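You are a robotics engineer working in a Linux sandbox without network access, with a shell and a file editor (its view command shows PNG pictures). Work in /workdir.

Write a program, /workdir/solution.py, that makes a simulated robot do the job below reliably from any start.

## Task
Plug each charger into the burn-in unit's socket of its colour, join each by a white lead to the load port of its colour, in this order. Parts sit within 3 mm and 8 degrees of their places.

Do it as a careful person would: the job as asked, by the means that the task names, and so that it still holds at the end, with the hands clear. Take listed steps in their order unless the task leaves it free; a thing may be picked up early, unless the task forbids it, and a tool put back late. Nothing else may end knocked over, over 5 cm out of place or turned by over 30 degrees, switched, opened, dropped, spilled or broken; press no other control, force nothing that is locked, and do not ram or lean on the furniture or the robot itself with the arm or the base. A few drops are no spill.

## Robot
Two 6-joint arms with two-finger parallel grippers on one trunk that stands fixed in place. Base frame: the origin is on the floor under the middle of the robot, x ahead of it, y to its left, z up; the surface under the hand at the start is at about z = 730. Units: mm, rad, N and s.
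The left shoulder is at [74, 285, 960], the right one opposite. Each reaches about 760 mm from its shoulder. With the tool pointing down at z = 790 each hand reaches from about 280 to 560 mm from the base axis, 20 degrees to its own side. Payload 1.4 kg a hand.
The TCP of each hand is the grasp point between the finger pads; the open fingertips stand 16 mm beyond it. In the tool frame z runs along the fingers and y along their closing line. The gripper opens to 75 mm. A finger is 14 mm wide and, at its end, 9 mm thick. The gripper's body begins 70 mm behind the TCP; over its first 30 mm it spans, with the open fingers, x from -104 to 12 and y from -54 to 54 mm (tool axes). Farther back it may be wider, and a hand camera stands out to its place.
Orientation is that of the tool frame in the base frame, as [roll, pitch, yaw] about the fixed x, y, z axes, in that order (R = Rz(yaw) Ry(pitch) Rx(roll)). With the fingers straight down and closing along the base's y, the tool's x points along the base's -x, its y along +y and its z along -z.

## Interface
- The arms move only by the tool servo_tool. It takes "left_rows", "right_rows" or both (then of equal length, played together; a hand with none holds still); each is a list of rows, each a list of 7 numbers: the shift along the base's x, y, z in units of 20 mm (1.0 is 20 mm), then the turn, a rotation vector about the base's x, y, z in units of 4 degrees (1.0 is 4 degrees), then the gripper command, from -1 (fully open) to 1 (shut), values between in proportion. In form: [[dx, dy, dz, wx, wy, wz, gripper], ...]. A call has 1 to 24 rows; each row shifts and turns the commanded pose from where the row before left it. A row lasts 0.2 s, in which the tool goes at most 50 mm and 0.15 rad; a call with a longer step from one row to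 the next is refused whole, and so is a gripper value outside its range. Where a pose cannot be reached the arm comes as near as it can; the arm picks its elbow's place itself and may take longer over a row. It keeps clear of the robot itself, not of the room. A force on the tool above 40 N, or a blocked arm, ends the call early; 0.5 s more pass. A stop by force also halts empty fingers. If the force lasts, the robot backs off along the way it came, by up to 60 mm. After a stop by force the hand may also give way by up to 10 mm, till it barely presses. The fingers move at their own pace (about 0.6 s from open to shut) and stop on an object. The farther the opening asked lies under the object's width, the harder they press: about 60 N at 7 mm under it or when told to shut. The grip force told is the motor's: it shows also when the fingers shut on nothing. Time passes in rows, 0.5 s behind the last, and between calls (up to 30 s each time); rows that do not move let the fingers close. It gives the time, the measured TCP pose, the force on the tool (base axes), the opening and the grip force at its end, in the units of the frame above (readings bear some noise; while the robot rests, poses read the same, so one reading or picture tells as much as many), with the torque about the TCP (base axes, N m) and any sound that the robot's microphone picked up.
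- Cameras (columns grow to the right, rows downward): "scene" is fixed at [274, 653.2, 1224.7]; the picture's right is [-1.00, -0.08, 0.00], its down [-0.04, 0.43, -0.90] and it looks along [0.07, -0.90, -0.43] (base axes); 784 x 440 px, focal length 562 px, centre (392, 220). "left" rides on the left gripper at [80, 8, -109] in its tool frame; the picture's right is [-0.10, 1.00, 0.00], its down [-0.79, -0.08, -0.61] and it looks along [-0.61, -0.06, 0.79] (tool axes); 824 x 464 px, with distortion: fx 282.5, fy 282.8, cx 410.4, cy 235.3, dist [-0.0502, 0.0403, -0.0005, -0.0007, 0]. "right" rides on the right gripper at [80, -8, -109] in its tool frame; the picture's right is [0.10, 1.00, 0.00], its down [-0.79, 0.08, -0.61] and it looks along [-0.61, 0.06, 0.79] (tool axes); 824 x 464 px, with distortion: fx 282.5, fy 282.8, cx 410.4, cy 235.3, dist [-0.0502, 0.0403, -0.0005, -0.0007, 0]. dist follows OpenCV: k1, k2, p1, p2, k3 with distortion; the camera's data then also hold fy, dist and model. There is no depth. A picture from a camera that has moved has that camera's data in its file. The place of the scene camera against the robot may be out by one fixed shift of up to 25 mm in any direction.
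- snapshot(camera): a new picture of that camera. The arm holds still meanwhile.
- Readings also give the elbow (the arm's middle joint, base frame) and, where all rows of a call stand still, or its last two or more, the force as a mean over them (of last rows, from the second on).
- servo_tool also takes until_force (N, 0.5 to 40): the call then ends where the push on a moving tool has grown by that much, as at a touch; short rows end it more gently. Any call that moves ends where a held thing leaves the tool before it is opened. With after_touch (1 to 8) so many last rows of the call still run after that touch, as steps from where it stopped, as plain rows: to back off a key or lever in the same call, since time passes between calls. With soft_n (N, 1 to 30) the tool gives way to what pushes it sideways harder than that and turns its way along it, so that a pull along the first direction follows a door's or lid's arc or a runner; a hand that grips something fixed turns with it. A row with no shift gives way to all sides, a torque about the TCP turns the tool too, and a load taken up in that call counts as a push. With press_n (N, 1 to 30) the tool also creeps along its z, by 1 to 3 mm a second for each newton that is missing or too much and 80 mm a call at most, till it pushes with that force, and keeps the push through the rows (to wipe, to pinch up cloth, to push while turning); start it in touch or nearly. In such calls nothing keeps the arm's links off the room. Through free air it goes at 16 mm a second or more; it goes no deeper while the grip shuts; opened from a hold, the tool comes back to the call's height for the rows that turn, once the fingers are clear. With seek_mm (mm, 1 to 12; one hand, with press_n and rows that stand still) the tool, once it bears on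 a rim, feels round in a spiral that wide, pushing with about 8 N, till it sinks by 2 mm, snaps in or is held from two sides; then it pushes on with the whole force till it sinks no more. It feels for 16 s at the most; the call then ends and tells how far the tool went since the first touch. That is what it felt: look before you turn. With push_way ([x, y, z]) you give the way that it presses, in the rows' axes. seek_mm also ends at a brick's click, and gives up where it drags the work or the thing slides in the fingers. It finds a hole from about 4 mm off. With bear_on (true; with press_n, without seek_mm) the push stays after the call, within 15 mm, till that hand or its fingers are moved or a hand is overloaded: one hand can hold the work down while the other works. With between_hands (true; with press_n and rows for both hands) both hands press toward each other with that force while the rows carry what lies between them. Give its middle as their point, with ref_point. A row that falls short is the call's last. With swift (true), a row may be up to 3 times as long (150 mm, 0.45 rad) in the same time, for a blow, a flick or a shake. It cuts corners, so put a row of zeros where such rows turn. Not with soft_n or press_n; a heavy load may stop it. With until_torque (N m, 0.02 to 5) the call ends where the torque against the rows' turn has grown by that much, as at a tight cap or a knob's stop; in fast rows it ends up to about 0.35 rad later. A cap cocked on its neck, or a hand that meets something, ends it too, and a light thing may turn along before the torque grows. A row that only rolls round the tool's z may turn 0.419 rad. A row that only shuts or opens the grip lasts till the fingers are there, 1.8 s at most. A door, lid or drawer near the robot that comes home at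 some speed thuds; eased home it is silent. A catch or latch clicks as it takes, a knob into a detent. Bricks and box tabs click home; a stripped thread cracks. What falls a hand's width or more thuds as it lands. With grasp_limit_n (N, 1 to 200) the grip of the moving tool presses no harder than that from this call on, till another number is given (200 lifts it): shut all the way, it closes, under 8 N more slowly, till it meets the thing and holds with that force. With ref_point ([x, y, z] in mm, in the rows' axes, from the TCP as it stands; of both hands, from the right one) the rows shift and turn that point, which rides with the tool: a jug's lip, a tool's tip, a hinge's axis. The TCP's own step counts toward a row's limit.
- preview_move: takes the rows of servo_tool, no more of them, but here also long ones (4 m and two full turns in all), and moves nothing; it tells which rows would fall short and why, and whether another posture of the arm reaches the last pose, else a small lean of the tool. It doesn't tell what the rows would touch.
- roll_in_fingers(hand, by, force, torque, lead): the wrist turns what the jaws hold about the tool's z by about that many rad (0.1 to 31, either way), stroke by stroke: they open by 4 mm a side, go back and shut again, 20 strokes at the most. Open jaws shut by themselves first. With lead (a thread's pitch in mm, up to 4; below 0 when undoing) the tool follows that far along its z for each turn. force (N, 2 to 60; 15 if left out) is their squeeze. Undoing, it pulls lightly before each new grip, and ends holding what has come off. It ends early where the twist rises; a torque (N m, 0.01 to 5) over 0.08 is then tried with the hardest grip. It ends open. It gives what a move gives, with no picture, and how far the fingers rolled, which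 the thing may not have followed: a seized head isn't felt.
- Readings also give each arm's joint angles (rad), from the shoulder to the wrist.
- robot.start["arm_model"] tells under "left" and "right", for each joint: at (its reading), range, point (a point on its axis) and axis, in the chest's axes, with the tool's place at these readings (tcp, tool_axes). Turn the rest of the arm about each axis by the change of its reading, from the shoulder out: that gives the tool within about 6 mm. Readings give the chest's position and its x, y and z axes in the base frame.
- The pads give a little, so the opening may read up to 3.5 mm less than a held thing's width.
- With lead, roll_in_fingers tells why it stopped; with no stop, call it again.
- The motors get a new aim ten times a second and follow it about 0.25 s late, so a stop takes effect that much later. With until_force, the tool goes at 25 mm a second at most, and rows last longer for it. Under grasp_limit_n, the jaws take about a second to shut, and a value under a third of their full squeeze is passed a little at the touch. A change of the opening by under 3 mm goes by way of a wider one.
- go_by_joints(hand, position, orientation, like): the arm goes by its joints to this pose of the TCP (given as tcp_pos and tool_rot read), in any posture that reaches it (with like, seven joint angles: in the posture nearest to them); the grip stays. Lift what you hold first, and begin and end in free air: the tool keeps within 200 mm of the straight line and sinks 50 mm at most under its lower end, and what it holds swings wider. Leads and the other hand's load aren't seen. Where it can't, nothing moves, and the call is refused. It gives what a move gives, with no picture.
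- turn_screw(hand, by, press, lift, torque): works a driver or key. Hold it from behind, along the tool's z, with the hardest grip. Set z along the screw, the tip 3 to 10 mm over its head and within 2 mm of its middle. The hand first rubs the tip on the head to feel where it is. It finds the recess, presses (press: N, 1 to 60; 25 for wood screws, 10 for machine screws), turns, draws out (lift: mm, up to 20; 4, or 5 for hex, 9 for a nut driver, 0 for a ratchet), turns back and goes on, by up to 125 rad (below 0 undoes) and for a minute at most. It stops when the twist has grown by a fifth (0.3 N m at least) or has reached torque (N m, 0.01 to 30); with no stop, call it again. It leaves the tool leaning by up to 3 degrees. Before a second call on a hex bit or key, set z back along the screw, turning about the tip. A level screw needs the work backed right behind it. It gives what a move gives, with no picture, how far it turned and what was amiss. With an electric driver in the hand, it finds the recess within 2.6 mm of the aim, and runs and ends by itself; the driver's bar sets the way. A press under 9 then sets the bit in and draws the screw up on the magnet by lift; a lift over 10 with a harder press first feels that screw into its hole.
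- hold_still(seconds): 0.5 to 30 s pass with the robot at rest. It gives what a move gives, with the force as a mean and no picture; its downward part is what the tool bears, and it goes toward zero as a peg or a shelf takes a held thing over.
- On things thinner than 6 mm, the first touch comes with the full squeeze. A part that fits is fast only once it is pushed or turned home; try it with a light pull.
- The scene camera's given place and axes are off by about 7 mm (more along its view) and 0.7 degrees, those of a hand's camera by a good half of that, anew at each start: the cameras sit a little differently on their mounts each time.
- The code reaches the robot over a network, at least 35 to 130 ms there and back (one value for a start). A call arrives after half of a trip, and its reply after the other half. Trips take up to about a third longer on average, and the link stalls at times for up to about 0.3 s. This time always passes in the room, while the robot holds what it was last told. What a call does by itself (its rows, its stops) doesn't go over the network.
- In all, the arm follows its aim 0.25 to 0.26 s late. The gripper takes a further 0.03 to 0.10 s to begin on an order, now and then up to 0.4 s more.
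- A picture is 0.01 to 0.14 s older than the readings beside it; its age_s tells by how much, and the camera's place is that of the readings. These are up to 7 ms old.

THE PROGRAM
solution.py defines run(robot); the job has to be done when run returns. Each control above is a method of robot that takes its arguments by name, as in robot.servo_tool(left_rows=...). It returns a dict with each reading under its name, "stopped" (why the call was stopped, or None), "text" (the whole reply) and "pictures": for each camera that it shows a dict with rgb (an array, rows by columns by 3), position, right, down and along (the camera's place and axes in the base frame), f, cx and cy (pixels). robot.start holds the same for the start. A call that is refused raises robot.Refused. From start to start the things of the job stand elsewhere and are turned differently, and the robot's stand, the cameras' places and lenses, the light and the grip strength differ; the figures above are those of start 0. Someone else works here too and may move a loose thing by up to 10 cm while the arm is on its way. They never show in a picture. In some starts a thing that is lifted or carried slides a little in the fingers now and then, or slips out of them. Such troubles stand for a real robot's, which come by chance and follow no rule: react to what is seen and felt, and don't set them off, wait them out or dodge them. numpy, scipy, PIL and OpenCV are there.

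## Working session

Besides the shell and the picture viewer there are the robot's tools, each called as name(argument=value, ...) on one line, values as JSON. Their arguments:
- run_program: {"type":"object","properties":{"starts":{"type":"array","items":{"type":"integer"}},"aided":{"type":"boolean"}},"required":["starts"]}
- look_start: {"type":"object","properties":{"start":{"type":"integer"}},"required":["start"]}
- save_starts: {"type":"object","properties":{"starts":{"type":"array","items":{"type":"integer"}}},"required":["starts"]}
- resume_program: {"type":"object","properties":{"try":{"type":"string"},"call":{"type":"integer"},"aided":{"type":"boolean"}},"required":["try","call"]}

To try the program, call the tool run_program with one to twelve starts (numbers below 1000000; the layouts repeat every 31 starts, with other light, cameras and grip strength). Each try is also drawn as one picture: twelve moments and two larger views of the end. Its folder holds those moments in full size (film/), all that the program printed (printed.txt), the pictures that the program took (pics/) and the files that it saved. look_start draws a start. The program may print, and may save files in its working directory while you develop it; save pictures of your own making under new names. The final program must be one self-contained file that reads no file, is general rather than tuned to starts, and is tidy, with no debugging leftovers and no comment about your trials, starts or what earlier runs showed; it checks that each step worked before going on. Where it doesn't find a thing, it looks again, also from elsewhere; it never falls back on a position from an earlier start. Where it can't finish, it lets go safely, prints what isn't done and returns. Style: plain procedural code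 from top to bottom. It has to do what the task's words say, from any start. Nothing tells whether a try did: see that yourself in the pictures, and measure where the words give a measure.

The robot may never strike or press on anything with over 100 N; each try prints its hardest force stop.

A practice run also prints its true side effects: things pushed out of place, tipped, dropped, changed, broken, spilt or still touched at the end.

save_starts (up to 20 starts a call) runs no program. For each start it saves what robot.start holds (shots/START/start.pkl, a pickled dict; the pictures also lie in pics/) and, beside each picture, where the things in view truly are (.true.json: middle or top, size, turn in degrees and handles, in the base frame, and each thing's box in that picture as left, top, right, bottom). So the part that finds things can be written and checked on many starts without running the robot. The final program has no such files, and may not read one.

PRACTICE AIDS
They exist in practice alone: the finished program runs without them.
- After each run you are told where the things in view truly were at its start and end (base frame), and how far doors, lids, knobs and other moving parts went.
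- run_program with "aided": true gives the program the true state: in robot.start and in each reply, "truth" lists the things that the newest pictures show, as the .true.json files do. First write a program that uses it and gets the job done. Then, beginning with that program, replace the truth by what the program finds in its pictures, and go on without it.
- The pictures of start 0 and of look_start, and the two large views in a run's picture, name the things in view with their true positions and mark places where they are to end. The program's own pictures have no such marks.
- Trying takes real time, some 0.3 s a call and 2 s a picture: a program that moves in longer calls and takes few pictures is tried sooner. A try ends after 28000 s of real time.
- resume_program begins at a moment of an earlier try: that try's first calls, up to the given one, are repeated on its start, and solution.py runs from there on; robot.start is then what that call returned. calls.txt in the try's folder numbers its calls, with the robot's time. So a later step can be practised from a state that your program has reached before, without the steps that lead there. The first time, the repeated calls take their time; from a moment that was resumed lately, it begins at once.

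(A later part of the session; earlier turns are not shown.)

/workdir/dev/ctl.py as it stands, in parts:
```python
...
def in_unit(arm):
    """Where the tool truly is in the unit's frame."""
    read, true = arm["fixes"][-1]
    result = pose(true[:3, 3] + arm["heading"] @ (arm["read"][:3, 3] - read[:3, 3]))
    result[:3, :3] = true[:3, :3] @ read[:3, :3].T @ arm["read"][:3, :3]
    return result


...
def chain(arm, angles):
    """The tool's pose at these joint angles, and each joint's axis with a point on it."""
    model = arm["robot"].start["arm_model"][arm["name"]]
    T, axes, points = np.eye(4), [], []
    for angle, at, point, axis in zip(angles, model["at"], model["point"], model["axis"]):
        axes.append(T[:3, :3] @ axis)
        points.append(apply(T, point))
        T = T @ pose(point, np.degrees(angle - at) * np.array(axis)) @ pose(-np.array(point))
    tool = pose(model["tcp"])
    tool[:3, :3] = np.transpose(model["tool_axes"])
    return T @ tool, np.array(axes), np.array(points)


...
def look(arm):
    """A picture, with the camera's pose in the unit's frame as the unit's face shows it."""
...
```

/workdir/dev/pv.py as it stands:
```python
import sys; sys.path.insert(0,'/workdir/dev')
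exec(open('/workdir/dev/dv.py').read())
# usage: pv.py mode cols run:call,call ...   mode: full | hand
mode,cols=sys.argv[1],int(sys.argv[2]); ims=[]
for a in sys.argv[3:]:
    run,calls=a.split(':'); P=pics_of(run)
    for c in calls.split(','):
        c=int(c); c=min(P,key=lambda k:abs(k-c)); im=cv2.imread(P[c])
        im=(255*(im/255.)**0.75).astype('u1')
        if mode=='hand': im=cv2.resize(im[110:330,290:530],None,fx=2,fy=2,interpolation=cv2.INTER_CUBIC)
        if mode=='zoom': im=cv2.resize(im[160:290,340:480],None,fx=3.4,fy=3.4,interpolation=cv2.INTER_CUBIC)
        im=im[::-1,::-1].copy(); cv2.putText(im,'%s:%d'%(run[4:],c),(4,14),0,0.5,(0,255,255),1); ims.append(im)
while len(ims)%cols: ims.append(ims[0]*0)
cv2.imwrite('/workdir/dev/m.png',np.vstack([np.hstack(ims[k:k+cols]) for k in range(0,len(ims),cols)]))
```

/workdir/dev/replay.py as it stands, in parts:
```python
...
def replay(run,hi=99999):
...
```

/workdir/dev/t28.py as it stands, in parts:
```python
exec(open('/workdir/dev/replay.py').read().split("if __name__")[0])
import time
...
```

```bash
cd /workdir && python dev/ev.py 017_start17 017_start19 | cut -c1-260; for s in 13 14 17 19; do ls runs/017_start$s/pics | wc -l; done
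```

```text
== 017_start17
10 P charger blue [ -67 -236 -17] to 104 right ov 0 at 0 :... G37.2 H.97(-1.4,-1.3,-0.1) -7 3 10 12 14 15s S.89 S.18
42 P charger pink [ -57 -136. -11] to -208 right ov 0 at 0 :... G37.0 H.93(0.3,-1.1,-0.1) -6 4 8 10 14 15s S.91 S.14
74 P charger purple [-62 47. 11] to -104 right ov 0 at 0 :... G37.4 H.78(0.4,-1.8,0.3) -10 2 6 10 11 14 16s S.92
108   S right charger orange [-62 154. -26] [-50. 23. 0.] [-25 0. 160. ] 0 :... G37.1 S.23
129 P charger yellow [-36 -40 -3] to 208 right ov 0 at 0 :... G37.0 H.95(-0.5,-1.,-0.7) -9 5 10 11 14s S.91 S.07
161 P charger orange [-49 22 0] to 0 right ov 0 at 0 :... G37.0 H.99(-1.2,-0.9,-0.4) -8 3 5 9 11 11 14s S.92
STATE s1 call 190 S.00
195 P wide [-151 -216. 1] to -208 right ov 0 at 0 :... G15.9 H.86(-1.1,-2.3,-0.2) -10 5 10 12s S.99 S.26
223 P narrow [-143 -270 -56. ] to -256 right ov 0 at 0 :... G11.8 H.67(-1.6,-1.7,0.8) -10 0 1 5s S.83 S.15
251 P narrow [-183 -111 5] to -152 right ov 0 at 0 :..x G11.8 H.86(-0.,-1.,-1.8) -11 2 5 8s S.83 S.00
279 P wide [-179 -59 96] to -104 right ov 0 at 0 :... G15.6 H.96(2.2,-2.3,0.4) -8 4 6 10s S.96 S.00
307 P wide [-145 14 15] to 0 right ov 0 at 0 :... G15.7 H.00(0.1,-1.6,-0.3) -8 3 8s S.00 S.17
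333 P narrow [-107 -47 -34] to -48 right ov 0 at 0 :... G11.6 H.83(0.1,-2.,0.1) -10 2 5 7s S.74 S.03
361 P wide [-161 114 -21] to 104 right ov 0 at 0 :.... G15.6 H.90(-0.4,0.4,-6.5) -8 4 9s S.88 S.08
389 P narrow [-173 54 -41] to 55 right ov 0 at 0 :... G11.6 H.76(-2.2,-0.5,0.9) -10 -7 S.04 S.86 S.84 S.77 S.78 S.86 S.89 S.78 S.96 S.10
426 P narrow [-104 109 81] to 55 right ov 3 at 2 :x S.80 S.86 S.78 S.78 S.90 S.93 S.79 S.93 S.09
440 P narrow [-102 110 80] to 55 right ov 8 at 3 :
440   S right narrow [-102 110 80] [-114. 110. 0.] [-18 0. 160. ] 0 :xxx G0.1 S.36
MISSING blue wide S.86 S.77 S.77 S.88 S.95 S.79 S.93 S.59 S.84 S.75 S.77 S.89 S.86 S.81 S.92 S.64 S.11
473 P narrow [-90 56 0] to 55 right ov 9 at 4 :
473   S right narrow [-90 56 0] [-96. 40. 0.] [-75 -16 159] 0 :... G3.5 S.85 S.77 S.81 S.83 S.88 S.80 S.94 S.50 S.13
501 P narrow [-102 65 24] to 55 right ov 0 at 5 :........... S.86 S.76 S.81 S.91 S.93 S.79 S.94 S.62 S.08
535 P narrow [-101 64. 21. ] to 55 right ov 15 at 6 :
535   S right narrow [-101 64. 21. ] [-95. 40. -0.] [-81 -2 140. ] 2 :...... G1.6 S.83 S.79 S.78 S.87 S.90 S.79 S.95 S.49 S.44
574 P wide [-202 176 76] to 104 right ov 0 at 1 :....... G15.8 H.61(-1.1,-1.2,-0.3) -27 -25 S.87 S.80 S.80 S.88 S.86 S.83 S.97 S.48 S.73 S.94 6 6 7 7 7 S.97 S.74 S.78 S.77 S.78 S.94 S.94 S.78 S.94 S.08
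651 P narrow [-95 40 -13] to 55 right ov 0 at 7 :..... G11.4 H.74(1.8,-1.9,-0.7) -7 2 5 8s S.89 S.00
683 P wide [-108 134 52] to 208 right ov 9 at 0 :
683   S right wide [-108 134 52] [-120. 208. 0.] [-58 0. 140. ] 0 :... G0.0 S.00
702 P wide [-107 135 55] to 208 right ov 9 at 1 :
702   S right wide [-107 135 55] [-120. 208. -0.] [-74 -8 159] 0 :... G1.2 S.09
MISSING blue narrow S.79 S.83 S.79 S.80 S.84 S.86 S.78 S.92 S.77 S.86 S.78 S.77 S.84 S.83 S.80 S.95 S.04
744 P wide [-117 204 -2. ] to 208 left ov 0 at 2 :... G15.8 H.85(1.3,0.3,-0.1) -6 3 5 6 9s S.96 S.14
776 P narrow [-57 85 -13] to 159 right ov 21 at 0 :
776   S right narrow [-57 85 -13] [-116. 174. 0.] [-78 29 137] 7 :... G0.0 S.13
793 P narrow [-58 85. -13] to 159 right ov 21 at 1 :
793   S right narrow [-58 85. -13] [-120. 164. 0.] [ -70 -177 28] 1 :uuu G5.4 S.72 S.08
MISSING blue wide S.86 S.78 S.83 S.85 S.87 S.80 S.96 S.70 S.91 S.78 S.81 S.87 S.85 S.80 S.94 S.16
833 P narrow [-127 150 -17] to 159 right ov 2 at 2 :..x... G11.7 H.86(0.8,-4.2,5.2) -10 2 4 8s S.70 S.66 S.70 S.81 S.77 S.81 S.85 S.92 S.80 S.96
STATE s1 call 873 S.06
877 P narrow [-134 165 148] to 55 ov at 0 :
877   S right narrow [-134 165 148] [-120. 56. 0.] [-13. 0. 180.] 0 :u S.13
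889 P narrow [-110 150 -30] to 55 right ov 0 at 1 :.xxxx G8.6 H.59(0.6,0.4,-6.6) S.21
MISSING yellow narrow S.06
MISSING yellow wide S.85 S.77 S.78 S.89 S.87 S.80 S.92 S.94 S.86 S.77 S.78 S.86 S.88 S.79 S.93 S.96 S.22
931 P wide [-116 133 -144. ] to 104 ov at 0 :
931   S left wide [-116 133 -144. ] [-119. 155. 0.] [-13. 0. 180.] 0 :... G15.7 STOP@949 STOP@951 STOP@952 S.84 S.76 S.77 S.92 S.87 S.77 S.92 S.96 S.26
965 P wide [-113. 151 61] to 104 right ov 0 at 1 :... G15.5 H.68(-0.,-2.,0.4) -7 4 9s S.99 S.70 S.85 S.77 S.83 S.87 S.91 S.78 S.90 S.10 S.76 S.84 S.77 S.81 S.85 S.92 S.78 S.93 S.12 S.79 S.84 S.76 S.79
1071 P narrow [-61 190 69] to 159 right ov 0 at 0 :..x. G15.6 H.46(-2.,-7.4,5.3) S.00
1095 P wide [-131 166 34] to 208 left ov 0 at 0 :... G15.7 H.78(-0.5,0.7,4.3) -6 3 3 7 9s S.97 S.25
1127 P narrow [-164 107 -122] to 159 left ov 0 at 1 :.x S.72 S.74 S.84 S.83 S.80 S.85 S.94 S.81 S.20
1148 P narrow [-165 105 -120] to 159 left ov 5 at 2 :
1148   S left narrow [-165 105 -120] [-135. 179. 0.] [-18 0. 160. ] 0 :.uu G11.2 S.73 S.78 S.87 S.76 S.79 S.88 S.91 S.80 S.19
1182 P narrow [-157 215 102] to 159 right ov 9 at 3 :
1182   S right narrow [-157 215 102] [-135. 133. 0.] [-76. -36 156] 0 :... G0.4
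Traceback (most recent call last):
END 1203 2775.9
== 017_start19
10 P charger yellow [-49. 20 -3] to 208 left ov 0 at 0 :... G37.2 H.97(-2.,-1.3,-0.3) -6 3 7 10 11 14 15s S.92 S.16
46 P charger orange [-47 154 -11] to 0 right ov 0 at 0 :... G37.1 H.95(-2.1,-5.3,3.3) -7 5 10 12 15s S.87
76   S right charger purple [-54 86 0] [-47. -78. 0.] [-25 0. 160. ] 0 :... G37.0 S.06
97 P charger blue [ -70 -226 -32. ] to 104 right ov 0 at 0 :... G37.1 H.92(-2.2,-1.8,-0.4) -9 4 9 10 11 15s S.84 S.18
129 P charger pink [ -57 -144 -8] to -208 right ov 0 at 0 :.... G37.5 H.99(0.2,-1.,-1.1) -8 2 7 10 11 11 14s S.88 S.01
165 P charger purple [-47 -79 -0] to -104 right ov 0 at 0 :... G37.1 H.95(-0.2,-1.5,-0.4) -9 4 10 11 14 15s S.83
STATE s1 call 192 S.00
197 P wide [-115. -294 -28] to -208 right ov 0 at 0 :..... G15.6 H.86(1.3,-0.9,-0.9) -7 1 6s S.90 S.30
227 P narrow [-130 -332 -54] to -256 right ov 0 at 0 :.... G11.4 H.53(0.6,0.7,-0.7) -12 -9 S.30
256 P narrow [-107 -266 -9] to -256 right ov 0 at 1 :... G11.4 H.01(0.1,0.,-0.4) S.77 S.90 S.87 S.92 S.89 S.33
284 P narrow [-110 -265 0] to -256 right ov 0 at 2 :.x S.81 S.90 S.89 S.92 S.91 S.24
300 P narrow [-108 -265 0] to -256 right ov 5 at 3 :.xx G14.2 H.21(-0.2,0.1,0.3) S.77 S.93 S.85 S.93 S.92 S.30
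328 P narrow [-111 -259 1] to -256 right ov 5 at 4 :... G8.6 H.37(0.4,0.9,0.1) S.76 S.87 S.86 S.91 S.89 S.29
356 P narrow [-111 -261 -0] to -256 right ov 5 at 5 :... G8.5 H.49(1.4,-5.3,4.8) S.75 S.94 S.87 S.93 S.90 S.27
384 P narrow [-113 -261. -2. ] to -256 right ov 5 at 6 :..x G8.5 H.40(-0.6,0.8,0.2) S.79 S.92 S.90 S.93 S.93 S.31
412 P narrow [-116 -258 -0] to -256 right ov 5 at 7 :.xx G8.7 H.49(-0.8,1.4,-6.4) S.78 S.89 S.94 S.92 S.91 S.43
440 P narrow [-121 -259. -1] to -256 right ov 5 at 8 :... G8.5 H.39(-0.3,0.5,0.) S.75 S.94 S.88 S.93 S.90 S.31
468 P narrow [-118 -258 0] to -256 right ov 5 at 9 :...... G8.6 H.54(2.3,2.3,-10.5) S.00
496 P wide [-164 -115. -17] to -103 right ov 0 at 0 :... G15.8 H.91(-1.3,-1.6,-0.3) -8 2 6s S.92 S.10
522 P narrow [-168 -169 -76] to -152 right ov 0 at 0 :..x.x G11.5 H.82(0.7,0.1,-0.1) -10 -7 S.12
553 P narrow [-113 -263 -4] to -152 right ov 5 at 1 :
553   S right narrow [-113 -263 -4] [-140. -160. 0.] [-18 0. 160. ] 0 :... G8.5 S.89 S.77 S.92 S.92 S.91 S.16
581 P narrow [-143 -164 10. ] to -152 right ov 0 at 2 :x S.89 S.76 S.86 S.93 S.92 S.15
595 P narrow [-142 -165 9] to -152 right ov 5 at 3 :..x G8.7 H.52(-0.7,-1.7,7.1) S.91 S.75 S.88 S.91 S.90 S.14
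623 P narrow [-134 -171 43] to -152 right ov 0 at 4 :.xxxx G2.9 S.90 S.76 S.90 S.95 S.88 S.15
648 P narrow [-127 -161 50] to -152 right ov 0 at 5 :... G11.5 H.76(0.8,-1.5,2.7) -9 1 5s S.46 S.00
674 P wide [-139 -3 -16] to 0 right ov 0 at 0 :... G15.6 H.79(-1.6,-1.9,0.1) -10 3 9s S.94 S.05
700 P narrow [-139 -62 -56] to -48 right ov 0 at 0 :... G11.5 H.70(0.4,-1.3,1.) -7 0s 1s S.79 S.08
726 P narrow [-151 92 3] to 55 right ov 0 at 0 :.... G11.8 H.94(0.,-2.4,-0.) -11 2 7s S.79 S.02
754 P wide [-147 142 83] to 104 right ov 0 at 0 :... G15.7 H.95(-0.8,-2.2,0.5) -12 1 4 8s S.94 S.00
782 P wide [-112. 229 -36] to 209 left ov 12 at 0 :
782   S left wide [-112. 229 -36] [-91. 205. 0.] [-18 0. 160. ] 0 :... G15.6 S.00
807 P wide [-85 208 2] to 209 left ov 0 at 1 :... G15.5 H.86(2.4,-3.3,-3.9) -7 5 6 6 7 7 7 7 S.00 S.02 S.01 S.96 S.73 S.83 S.91 S.73 S.79 S.71 S.91 S.14
855 P narrow [ -99. -157 -58] to 159 right ov 10 at 0 :
855   S right narrow [ -99. -157 -58] [-119. 154. -0.] [-76 -41 134] 0 :xxx G0.0 S.80 S.70 S.80 S.97 S.78 S.78 S.68 S.85 S.18
880 P narrow [ -86 -158 -24] to 159 right ov 3 at 1 :... G11.6 H.71(0.2,-1.2,7.9) -10 4 5 9s S.61 S.58 S.71 S.77 S.87 S.77 S.78 S.04
MISSING purple wide S.69 S.86 S.89 S.63 S.69 S.77 S.80 S.73 S.79 S.75 S.92 S.89 S.02
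926 P wide [ -65 -81 -120] to 209 ov at 2 :
926   S right wide [ -65 -81 -120] [-119. 156. -60.] [ -7 -177 0. ] 22 :x S.55 S.65 S.79 S.82 S.84 S.81 S.76 S.86 S.89 S.03
954 P wide [ -65 -76 -116] to 209 ov at 3 :
954   S right wide [ -65 -76 -116] [-151. 152. -58] [ -13. -180. 0.] 21 :xxxxxxxxxxx S.68 S.67 S.67 S.81 S.77 S.83 S.76 S.91 S.85 S.01 S.70 S.67 S.81 S.80 S.77 S.76 S.76 S.93 S.90 S.08 S.68 S.74 S.81 S.80
STATE s1 call 1063 S.38 S.33 S.62 S.65 S.84 S.78 S.77 S.76 S.65 S.88 S.85 S.33 S.64 S.71 S.77 S.80 S.76 S.76 S.73 S.93 S.79 S.31 S.66 S.65 S.63 S.83 S.74 S.73 S.71 S.93 S.82 S.28 S.61 S.74 S.64 S.78 S.79
Traceback (most recent call last):
END 1202 3354.9
928
946
918
942
```

```bash
cd /workdir && awk 'NR<=75' runs/017_start14/out.txt | cut -c1-230; cat runs/017_start14/printed.txt | cut -c1-300 | head -20
```

```text
bearings 0.41 1.00 [  73.5    4.  -108.8  -28.5  -31.5   91.6]
bearings 0.53 0.93 [  74.9  -11.5 -104.9  -30.7  -27.7   80.9]
{'yellow': 208.0, 'blue': 104.0, 'orange': 0.0, 'purple': -104.0, 'pink': -208.0}
10 t=25 SURVEY ['U0.99 33.9', 'U0.90 14.0']
  table #1 or(-49,180,26)90 pu(-52,71,11)87 ye(-53,2,-1)95 pi(-68,-141,-38)95 bl(-54,-212,8)97 wi(-204,186,-14)80 na(-215,142,-12)89 wi(-124,94,-8)85 na(-132,53,-8)82 wi(-159,-9,16)99 na(-145,-47,17)91 wi(-194,-123,25)90 na(-176,-
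SET ASIDE right charger pink [ -68.2 -141.2  -38.6] [-105. -154.    0.] [-25.5   0.  160. ] 0
14  pick U0.98 11.6 q0.98 [ -68.9 -141.3   10.8  -39.2] off [-13.   10.2  58.2   1.2   2.3   2.5] F [-0.3 -0.6  1.7] pi[491, -245, 740] y-39.0 t90
16  pick U0.92 0.8 q0.95 [ -68.8 -141.4   10.3  -39.3] off [ 0.   0.6 25.7 -0.2  0.3  0.1] F [ 0.7 -0.7  0.7] pi[491, -245, 740] y-39.0 t90
17    STOP right stopped in row 20 (right hand): the force on the tool changed by as much as was asked; the commanded pose now lies on the row's line, as far along as the tool got [-1.7  0.1  5.4]
18  pick U0.91 1.3 q0.88 [ -68.8 -141.1   10.   -39. ] off [ 0.9 -0.1 -0.2  0.1  0.1 -0.6] F [-1.7  0.1  5.4] pi[491, -245, 740] y-39.0 t90
  straddled [-0.9  0.   0.2  0.1]
  gripped 37.1
24    STOP right stopped in row 21 (right hand): the force on the tool changed by as much as was asked; the commanded pose now lies on the row's line, as far along as the tool got [0.6 0.5 6.3]
31 t=82 SURVEY ['U0.99 25.5', 'U0.91 16.8']
  table #2 or(-49,179,25)85 pu(-52,71,9)90 ye(-56,2,-1)93 pi(-107,-153,0)96 bl(-55,-212,8)97 wi(-205,182,-11)77 na(-215,141,-12)89 wi(-125,94,-8)85 na(-132,53,-8)88 wi(-159,-9,17)96 na(-148,-49,17)95 wi(-195,-122,25)94 na(-176,-15
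  seated? charger U0.99 25.5 q0.00 [-0.  0. -0. -0. -0. -0.]
PLUG IN charger purple [-52.4  71.1   9.6] to -104 right overlap 0 attempt 0
34  pick U0.98 30.6 q0.87 [-51.8  72.    9.8   9.4] off [ 12.7 -14.3  43.3  -2.6   0.7   1.7] F [-0.1  0.6  1.2] pu[505, -42, 740] y9.0 t90
36  pick U0.92 2.7 q0.89 [-51.8  72.1   9.6   9.6] off [ 1.7 -3.  25.5 -1.2  0.2  0.8] F [ 0.1 -0.6  2.1] 
37    STOP right stopped in row 16 (right hand): the force on the tool changed by as much as was asked; the commanded pose now lies on the row's line, as far along as the tool got [-2.7 -1.6  7.3]
38  pick U0.83 0.7 q0.59 [-51.8  72.4   9.2  10. ] off [-0.8 -1.8  1.1 -0.3  0.1 -0.4] F [-2.7 -1.6  7.3] 
  straddled [ 0.8  1.8 -1.  -0. ]
  gripped 37.0
42  in hand q0.81 U1.00 20.2 [ 0.8 -1.  -0. ] -> [ 0.7 -0.2 -1.  -0.  -0.4  0.1] 37.0 pu[444, -202, 793] y-2.0 t69 [56.9 20.2]
44   tip U0.86 12.7 [-0.4  5.  -9.9 -0.7  0.2  0.8] F [-1.8 -0.8 -0.1] pu[540, -211, 747] y1.0 t89 
46   tip U0.85 3.6 [ 3.  -0.4  0.4 -0.3 -0.5  0.6] F [-4.5 -1.  -2.5] pu[543, -217, 757] y1.0 t89 
48   tip U0.86 2.4 [ 7.9 -0.4  0.6 -0.3 -1.2  0.5] F [-8.5 -1.2 -4.6] pu[548, -216, 757] y1.0 t90 
50   tip U0.86 1.5 [10.5 -0.4  0.5 -0.4 -0.7  0.4] F [-13.8  -2.5   2.8] pu[551, -216, 757] y1.0 t89 
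52   tip U0.86 1.1 [11.3 -0.4  0.2 -0.4 -0.2  0.4] F [-16.3  -1.2   5. ] pu[552, -216, 757] y1.0 t89 
54   tip U0.86 2.1 [13.5 -0.4  0.4 -0.5 -0.7  0.4] F [-13.8  -1.8  -0.3] pu[554, -216, 757] y1.0 t89 
56   tip U0.84 0.5 [15.3 -0.4  0.5 -0.4 -0.5  0.2] F [-17.4  -0.4   1.7] pu[556, -216, 757] y1.0 t89 snap
  seated? charger U0.91 7.1 q0.81 [ 0.1 -0.2  0.2 -0.   0.4  0.8]
65 t=154 SURVEY ['U0.99 30.7', 'U0.91 15.5']
  table #3 or(-49,179,25)91 ye(-54,2,-1)94 pi(-106,-153,0)96 bl(-55,-212,8)96 wi(-206,187,-12)82 na(-215,142,-12)88 wi(-124,94,-8)87 na(-132,53,-8)80 wi(-159,-9,17)95 na(-147,-48,17)94 wi(-194,-122,24)95 na(-176,-160,25)95 wi(-185
  seated? charger U0.99 30.7 q0.06 [ 0.  -0.  -0.  -0.  -0.1  0.1]
PLUG IN charger blue [ -55.  -212.4    8.5] to 104 right overlap 0 attempt 0
70  pick U0.95 28.8 q0.99 [ -55.1 -212.6    9.6    9. ] off [ 3.4 17.3 43.9  3.6  0.5 -0. ] F [0.  0.  1.1] bl[502, -327, 740] y9.0 t90
72  pick U0.89 3.0 q0.98 [ -55.4 -212.5    9.5    9.3] off [ 1.7  7.9 25.5  1.2 -0.1  0.4] F [-0.5 -0.2  2. ] bl[502, -327, 740] y9.0 t90
74  pick U0.87 0.8 q0.91 [ -55.5 -212.7    9.6    9.1] off [ 3.   0.  26.7  0.  -0.3  0.3] F [-1.4 -0.5  1.5] bl[502, -327, 740] y9.0 t90
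75    STOP right stopped in row 16 (right hand): the force on the tool changed by as much as was asked; the commanded pose now lies on the row's line, as far along as the tool got [-3.7  0.4  5.4]
76  pick U0.85 1.8 q0.70 [ -55.3 -212.3    9.1    9.7] off [-3.4 -0.7  0.2  0.3  1.2 -0.5] F [-3.7  0.4  5.4] bl[502, -327, 740] y9.0 t90
  straddled [ 3.4  0.7 -0.2 -0.9]
  gripped 37.3
  search 0.62 0.66 [ 0.4 -0.2  0.2  0.  -0.7  0.1]
80  in hand q0.62 U0.13 18.7 [ 3.4 -0.2 -0.9] -> [ 3.5 -0.3 -0.3  0.  -1.1  0. ] 37.3 bl[465, -47, 791] y1.0 t70 [43.5 20. ]
84    STOP right stopped in row 14 (right hand): the force on the tool changed by as much as was asked; the commanded pose now lies on the row's line, as far along as the tool got [-1.8 -1.3  0.5]
91 t=232 SURVEY ['U0.36 29.4', 'U0.93 23.7']
  table #4 or(-49,180,25)84 wi(-204,182,-13)74 na(-215,142,-13)85 wi(-124,94,-8)80 na(-132,53,-7)90 wi(-159,-10,17)78 na(-147,-49,16)88 wi(-194,-123,25)90 na(-176,-160,25)91 wi(-185,-233,8)88 na(-178,-274,8)94
  seated? charger U0.93 23.7 q0.02 [-0. -0. -0.  0. -0.  0.]
95 t=244 SURVEY ['U0.99 18.2', 'U0.92 13.9']
  table #5 or(-49,180,25)84 bl(-28,65,1)96 ye(-56,2,0)85 pi(-106,-154,0)96 wi(-209,187,-12)84 na(-215,143,-13)86 wi(-125,94,-9)87 na(-131,53,-9)90 wi(-158,-9,17)97 na(-148,-48,17)95 wi(-194,-123,25)92 na(-176,-160,25)95 wi(-186,-2
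  seated? charger U0.99 18.2 q0.02 [-0. -0.  0.  0.  0.  0.]
PLUG IN charger pink [-106.4 -154.6    0.1] to -208 right overlap 0 attempt 0
98  pick U0.96 28.3 q0.97 [-106.8 -154.2    9.     0.4] off [ 2.8 10.1 39.9  1.3  0.4  0.3] F [-0.3  0.5  1.5] pi[451, -266, 740] y0.0 t90
100  pick U0.86 0.8 q0.95 [-107.  -154.3    8.7    0.5] off [ 0.6  4.2 26.1  0.5  0.1  0.4] F [-0.2  0.2  0.7] pi[451, -266, 740] y0.0 t90
102  pick U0.87 0.1 q0.94 [-107.2 -154.3    8.7    0.8] off [ 2.7  0.2 26.9  0.3 -0.2 -0.2] F [-1.9 -0.2  1.3] pi[451, -266, 740] y0.0 t90
103    STOP right stopped in row 18 (right hand): the force on the tool changed by as much as was asked; the commanded pose now lies on the row's line, as far along as the tool got [-3.2  1.   8.1]
104  pick U0.83 2.0 q0.91 [-107.3 -154.2    8.6    0.8] off [-2.8 -0.8 -0.4 -0.   1.5 -0.1] F [-3.2  1.   8.1] pi[451, -266, 740] y0.0 t90
  straddled [ 2.8  0.8  0.5 -0.9]
  gripped 37.0
108  in hand q0.89 U0.97 17.5 [ 2.8  0.  -0.9] -> [ 3.  -0.2  0.2 -0.  -1.2  0.1] 37.0 pi[448, -314, 791] y-1.0 t71 [56.4 19.5]
110   tip U0.76 13.3 [ -1.3  -2.2 -12.6  -0.3   0.6   1. ] F [-2.6  0.3  0.1] pi[540, -323, 745] y1.0 t90 snap
112   tip U0.74 3.6 [ 2.6 -0.1  0.3 -0.6 -0.1  1.2] F [-5.7 -0.2 -2.2] pi[544, -321, 757] y1.0 t90 
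114   tip U0.77 2.2 [ 7.3 -0.1  0.4 -0.5 -0.6  1.2] F [-8.2  1.4 -6.5] pi[549, -321, 757] y1.0 t90 
116   tip U0.73 1.5 [ 8.8 -0.1  0.4 -0.5 -0.2  1.2] F [-13.1   0.1  -0.7] pi[550, -321, 757] y1.0 t90 
118   tip U0.72 1.6 [10.1 -0.1  0.5 -0.5 -0.4  1.2] F [-17.8   0.2   0.3] pi[552, -321, 757] y1.0 t90 
120   tip U0.76 1.6 [12.4 -0.1  0.6 -0.5 -1.   1.4] F [-17.2  -0.2  -1.9] pi[554, -321, 757] y1.0 t90 
122   tip U0.74 0.2 [14.2 -0.1  0.7 -0.3 -0.7  1.2] F [-22.4  -0.1   0.3] pi[556, -321, 757] y1.0 t90 snap
  seated? charger U0.85 7.2 q0.85 [-0.1 -0.2  0.3 -0.1  0.1  1. ]
131 t=322 SURVEY ['U0.39 39.8', 'U0.94 26.6']
  table #6 or(-48,181,25)91 wi(-203,186,-12)71 na(-214,145,-12)83 wi(-124,95,-9)87 na(-130,54,-9)95 wi(-158,-8,16)77 na(-145,-48,16)90 wi(-193,-122,25)80 na(-175,-160,26)90 wi(-184,-234,9)89 na(-178,-275,8)95
  seated? charger U0.94 26.6 q0.04 [ 0.   0.1  0.  -0.   0.2 -0.1]
141 t=342 SURVEY ['U0.99 24.0', 'U0.99 7.1', 'U0.88 5.9', 'U0.93 11.7', 'U0.93 15.3']
  seated? charger U0.99 24.0 q0.93 [-0.5  0.2 -0.1 -0.1  0.2 -0.2]
  seated? charger U0.99 24.0 q0.87 [-0.4  0.3 -0.1 -0.   0.3 -0.2]
The work was broken off: call limit
Not done: the orange charger is not plugged in.
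Not done: the orange charger is not joined to its load port.
Not done: the blue charger is not plugged in.
Not done: the blue charger is not joined to its load port.
Not done: the purple charger is not plugged in.
Not done: the purple charger is not joined to its load port.
```

```bash
cd /workdir && grep -n "pick U0.[0-4]" runs/017_start14/out.txt | cut -c1-200 | head; python dev/pv.py full 2 017_start14:146,192,309,36
```

```text
79:144  pick U0.10 22.4 q0.12 [-34.5  56.5   6.9  -1.2] off [ 9.6 19.5 66.  -5.1  2.9  5.7] F [0.7 0.  0.7] bl[528, -47, 740] y1.0 t90
101:190  pick U0.12 31.8 q0.13 [-107.7  154.    12.8   -5.7] off [-17.8  20.9  58.1 -16.    1.5   6.9] F [ 0.2  0.5 -0.3] bl[431, 46, 740] y0.0 t90
108:204  pick U0.12 19.4 q0.12 [-111.1  154.5   14.7   -6.4] off [-13.1  22.2  57.3 -17.3   2.3   7.1] F [0.  0.4 1.9] bl[431, 46, 740] y0.0 t90
116:220  pick U0.14 31.1 q0.13 [-117.3  142.9    8.5   -3.1] off [-3.  24.7 65.6 -7.   4.7  4. ] F [ 0.  -0.7  0.9] bl[431, 46, 740] y0.0 t90
137:264  pick U0.13 14.8 q0.00 [-53.9 101.3  10.    0.3] off [ 1.   2.1 65.8 -0.1  0.3  1.7] F [ 0.4 -0.5  0.9] bl[503, -11, 740] y0.0 t90
157:307  pick U0.10 14.4 q0.09 [-43.9 191.   14.2  20. ] off [ -8.9  17.3  59.8 -21.9  -0.3   5.8] F [-0.3  0.1  1.1] or[509, 63, 740] y25.0 t90
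196:389  pick U0.11 18.4 q0.03 [-51.4   3.1  10.3  -2.9] off [-0.3  4.1 64.7 -2.4 -0.5  3.6] F [ 0.4 -0.1  1.1] or[504, -111, 740] y-1.0 t90
208:413  pick U0.10 22.7 q0.04 [-51.2   3.7  10.4  -3.4] off [-2.4  5.7 64.5 -3.2 -1.   4.1] F [-0.7  0.   1.8] or[504, -111, 740] y-1.0 t90
235:467  pick U0.17 26.2 q0.07 [-81.8 -13.6   7.3   4.6] off [ 8.1  2.9 68.6  5.8 -0.2 -2.6] F [-0.5  0.1  1.3] or[484, -119, 740] y1.0 t90
242:481  pick U0.17 26.4 q0.07 [-84.7  -3.    9.9   3.7] off [15.6 -4.  63.2  3.1  1.9 -1.2] F [-0.3 -0.2  1.7] or[484, -119, 740] y1.0 t90
```

View /workdir/dev/m.png

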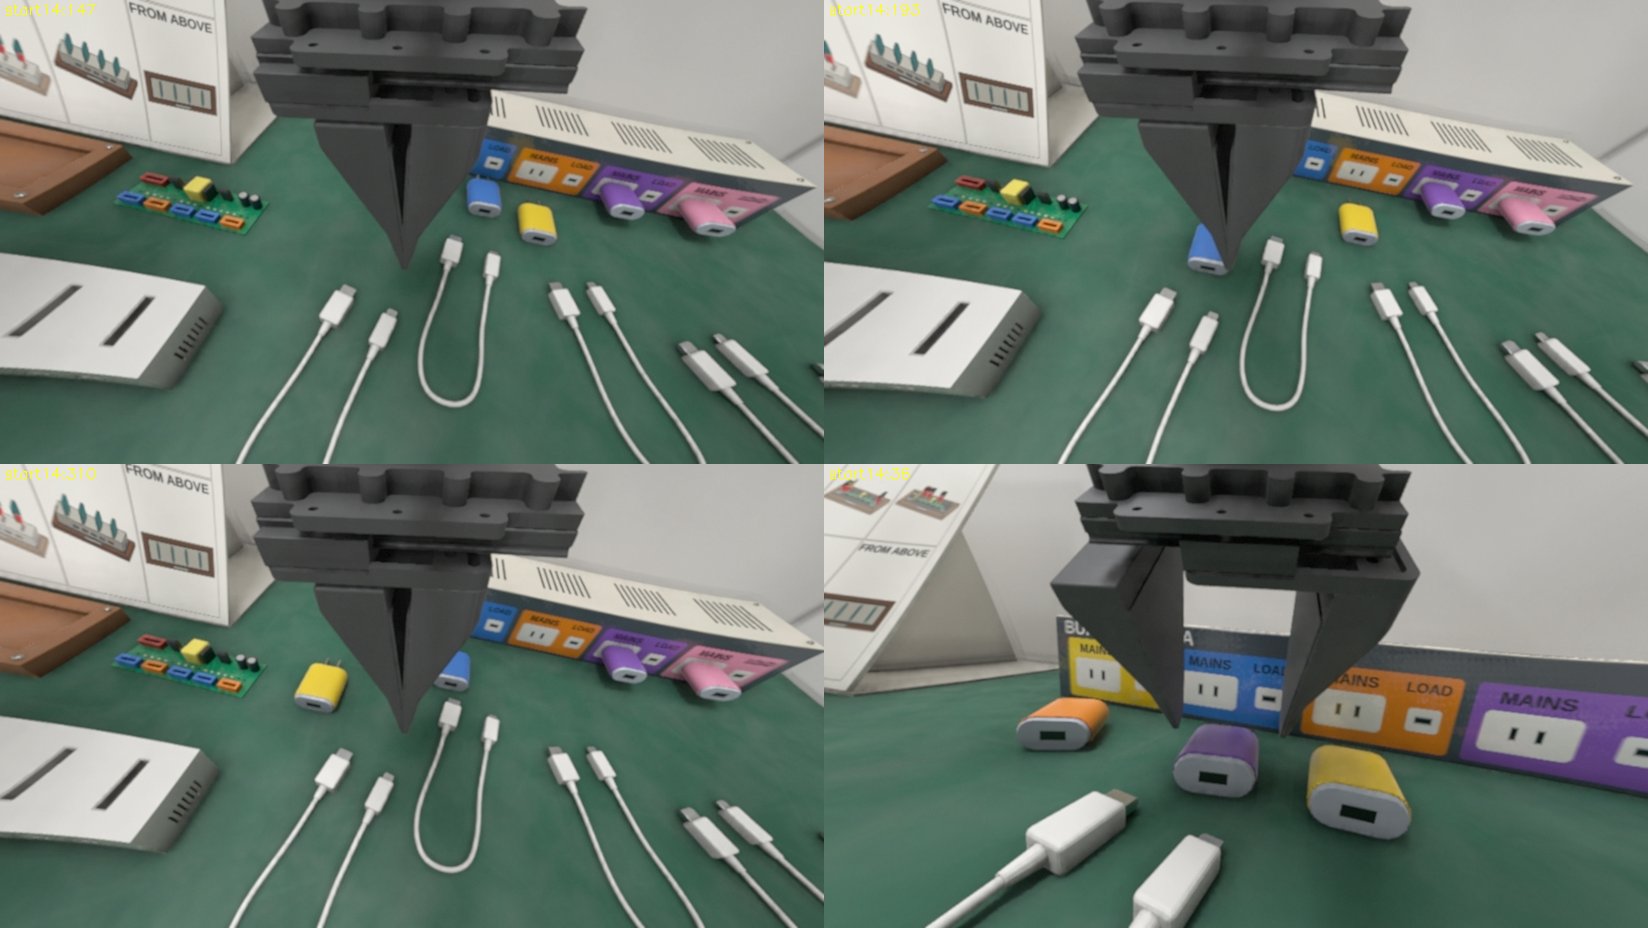

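```bash
cd /workdir && cat dev/kin.py | head -60; cat dev/replay.py; sed -n 76,100p runs/017_start14/out.txt | cut -c1-200; python dev/pv.py full 2 017_start14:144,190,307,389
```

```text
import numpy as np, pickle
from scipy.spatial.transform import Rotation as Rot
class Arm:
    def __init__(s,m,chest=(0,0,960)):
        idx=[0,1,3,4,5,6]
        s.at=np.array(m['at'])[idx]; s.rng=np.array(m['range'])[idx]
        s.pt=np.array(m['point'])[idx]+chest; s.ax=np.array(m['axis'])[idx]
        s.ax/=np.linalg.norm(s.ax,axis=1)[:,None]
        s.tcp=np.array(m['tcp'])+chest; s.R=np.array(m['tool_axes']).T
    def fk(s,q):
        R=np.eye(3); t=np.zeros(3); P=[];A=[]
        for i in range(6):
            P.append(R@s.pt[i]+t); A.append(R@s.ax[i])
            Ri=Rot.from_rotvec(s.ax[i]*(q[i]-s.at[i])).as_matrix()
            t=t+R@(s.pt[i]-Ri@s.pt[i]); R=R@Ri
        p=R@s.tcp+t
        P=np.array(P);A=np.array(A)
        J=np.vstack([np.cross(A,p-P).T,A.T])
        return p,R@s.R,J,P
    def ik(s,p,R,q=None):
        q=s.at.copy() if q is None else q.copy()
        for it in range(100):
            p0,R0,J,_=s.fk(q)
            e=np.r_[p-p0,200*Rot.from_matrix(R@R0.T).as_rotvec()]
            J=J.copy();J[3:]*=200
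            dq=np.linalg.solve(J.T@J+100*np.eye(6),J.T@e)
            dq*=min(1,0.3/np.abs(dq).max())
            q=np.clip(q+dq,s.rng[:,0],s.rng[:,1])
            if np.abs(dq).max()<1e-5: break
        return q,np.linalg.norm(e)
import sys,re; sys.path.insert(0,'/workdir/dev')
exec(open('/workdir/dev/dv.py').read())
np.set_printoptions(precision=1)
class Fake:
    def snapshot(s,camera): return {'pictures':{camera:s.pic}}
def replay(run,hi=99999):
    st,log=pickle.load(open('/workdir/runs/%s/log.pkl'%run,'rb')); P=pics_of(run)
    L=open('/workdir/runs/%s/out.txt'%run).read().split('\n')
    b=[np.array(re.search(r'\[(.*)\]',l).group(1).split(),float) for l in L if l.startswith('bearings')]
    rb=Fake(); rb.start=st; plugged={}; arms={h:new_arm(rb,h,plugged) for h in('left','right')}
    ev={}; n=0; cur=None
    for l in L:
        m=re.match(r'(\d+) ',l); n=int(m.group(1)) if m else n
        if l.startswith('PLUG IN'): cur=(l.split()[2],int(re.search(r'to (-?\d+)',l).group(1)))
        if 'SURVEY' in l: cur=None
        if 'seated?' in l and cur and float(re.search(r' q([\d.]+)',l).group(1))>0.4: ev[n+4]=cur
    for n,(name,k,r) in enumerate(log[:hi],1):
        if n in ev: kind,y=ev[n]; plugged[kind,y]={'kind':kind,'pose':pose((-0.8-44.1*(kind=='wide'),y,PORT_HEIGHT))}
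        if name=='servo_tool': take_readings(arms['left' if 'left_rows' in k else 'right'],r)
        if name=='snapshot':
            arm=arms[k['camera']]; rb.pic=dict(r['pictures'][k['camera']],rgb=cv2.imread(P[n])[:,:,::-1].copy())
            if 'mount' not in arm:
                v=b[arm['name']=='right']; arm['mount']=pose(v[:3],v[3:]); pic=photo(arm); unit,q=search_unit(pic); note_fix(arm,inv(unit)@inv(arm['mount'])); continue
            yield n,arm,r
if __name__=='__main__':
    for run in sys.argv[1:]:
        S=[]; out=[]
        for n,arm,r in replay(run,760):
            pred=in_unit(arm); pic=look(arm); q,d=map(float,pic['note'][1:].split()); S.append(q)
            if q<0.66: out.append('%d:%.2f/%d'%(n,q,d))
        print(run,'pct',np.percentile(S,[5,25,50,90])*100,' '.join(out[:40]),flush=True)
  table #7 or(-48,180,25)90 bl(-28,66,3)97 ye(-53,2,-1)95 wi(-204,185,-13)79 na(-215,146,-14)93 wi(-124,96,-9)95 na(-131,54,-9)85 wi(-159,-8,16)91 na(-146,-48,16)93 wi(-194,-122,24)90 na(-176,-159,25)
  seated? charger U0.99 24.0 q0.05 [ 0.   0.1  0.   0.   0.1 -0.1]
PLUG IN charger blue [-28.3  66.2   3.1] to 104 right overlap 0 attempt 1
144  pick U0.10 22.4 q0.12 [-34.5  56.5   6.9  -1.2] off [ 9.6 19.5 66.  -5.1  2.9  5.7] F [0.7 0.  0.7] bl[528, -47, 740] y1.0 t90
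155 t=392 SURVEY ['U0.17 34.9', 'U0.41 21.2', 'U0.88 22.7', 'U0.97 9.3', 'U0.94 14.2']
  seated? charger U0.88 22.7 q0.93 [-0.6  0.2 -0.1 -0.   0.8 -0.6]
  seated? charger U0.88 22.7 q0.93 [-0.4  0.3 -0.1  0.1  0.6  0.1]
  table #8 or(-48,181,25)88 bl(-27,65,1)96 ye(-52,4,-1)95 wi(-203,186,-12)76 na(-213,145,-13)86 wi(-124,95,-9)87 na(-130,54,-9)91 wi(-157,-7,16)95 na(-145,-46,16)91 wi(-193,-122,25)90 na(-175,-158,25)
  seated? charger U0.88 22.7 q0.13 [-0.  -0.1 -0.  -0.  -0.1  0.1]
PLUG IN charger blue [-27.8  65.4   1.1] to 104 right overlap 5 attempt 2
SET ASIDE left charger blue [-27.8  65.4   1.1] [-126.  158.    0.] [-30.3   0.  140. ] 0
161  pick U0.99 7.4 q0.97 [-27.8  65.7  10.    1.4] off [ 1.1  4.4 67.6 -0.1  1.5 -1.5] F [ 0.6 -0.4  0.9] bl[528, -47, 740] y1.0 t90
163  pick U0.97 3.2 q0.72 [-28.1  65.5  10.3   1.4] off [ 3.4  3.4 25.1  0.1  0.5  0.3] F [-1.2  1.4  0.6] bl[528, -47, 740] y1.0 t90
165  pick U0.97 0.7 q0.75 [-28.2  65.6  10.3   1.3] off [-0.1 -0.3 23.3  0.2 -0.1  0.2] F [ 0.5 -1.5  0.4] bl[528, -47, 740] y1.0 t90
166    STOP left stopped in row 20 (left hand): the force on the tool changed by as much as was asked; the commanded pose now lies on the row's line, as far along as the tool got [-2.9  1.9  0.3]
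167  pick U0.90 1.1 q0.65 [-28.3  65.9  10.4   1.7] off [ 0.7 -1.3  0.7  0.2 -0.4 -0.1] F [-2.9  1.9  0.3] bl[528, -47, 740] y1.0 t90
  straddled [-0.7  1.3 -0.7  0.4]
  gripped 37.0
173    STOP left stopped in row 17 (left hand): the force on the tool changed by as much as was asked; the commanded pose now lies on the row's line, as far along as the tool got [-1.4  1.   0.5]
187 t=464 SURVEY ['U0.14 45.4', 'U0.42 20.4', 'U0.85 22.2', 'U0.93 8.2', 'U0.93 16.0']
  seated? charger U0.85 22.2 q0.91 [-0.7  0.2 -0.1 -0.   0.6 -0.4]
  seated? charger U0.85 22.2 q0.95 [-0.6  0.4 -0.1  0.1  0.9  0.2]
  table #9 or(-47,181,25)82 bl(-124,158,0)89 ye(-52,4,-1)92 wi(-204,185,-13)76 na(-214,144,-13)87 wi(-123,96,-9)94 na(-131,54,-9)88 wi(-157,-6,16)86 na(-144,-46,16)82 wi(-194,-122,24)88 na(-175,-159,2
  seated? charger U0.85 22.2 q0.07 [ 0.   0.1  0.   0.   0.2 -0.2]
PLUG IN charger blue [-124.7  158.2   -0.2] to 104 right overlap 0 attempt 3
```

View /workdir/dev/m.png

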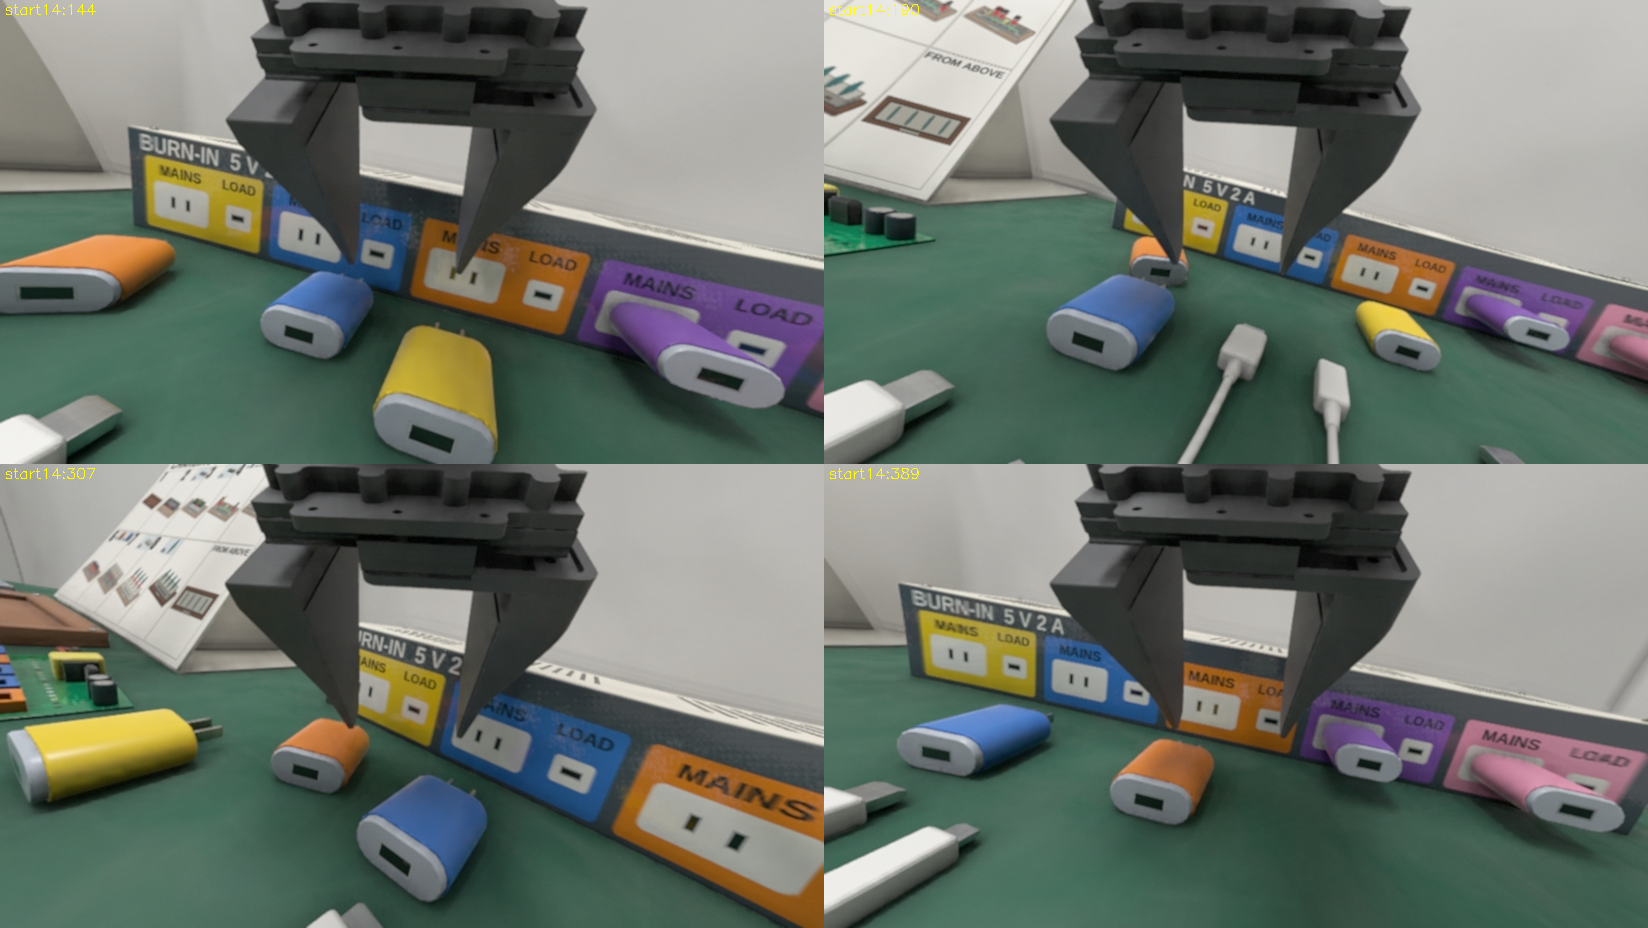

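```bash
cd /workdir && cat > dev/t32.py <<'EOF'
import sys; sys.argv=sys.argv[:]
src=open('/workdir/dev/replay.py').read().split("if __name__")[0]; exec(src)
P_=lambda *a:None
for run in sys.argv[1:]:
    D=[]
    for n,arm,r in replay(run,420):
        if not D or not any(d['name']==arm['name'] for d in D):
            pass
        pred=in_unit(arm); pic=look(arm); q,d=map(float,pic['note'][1:].split())
        D.append(dict(n=n,name=arm['name'],angles=arm['angles'],read=arm['read'],true=in_unit(arm),share=q,pred=pred,force=arm['force'],mount=arm['mount'],opening=arm['opening'],grip=arm['grip']))
    st=arm['robot'].start
    pickle.dump((st['arm_model'],D),open('/workdir/dev/fix_%s.pkl'%run,'wb')); print(run,len(D),flush=True)
EOF
(OMP_NUM_THREADS=1 nohup python dev/t32.py 017_start14 017_start13 017_start17 017_start19 017_start15 017_start18 > dev/o1.txt 2>&1 &) ; python dev/pv.py hand 4 017_start13:262,266,268,270,420,490,494,498,500,502,548,662
```

```text
(no output)
```

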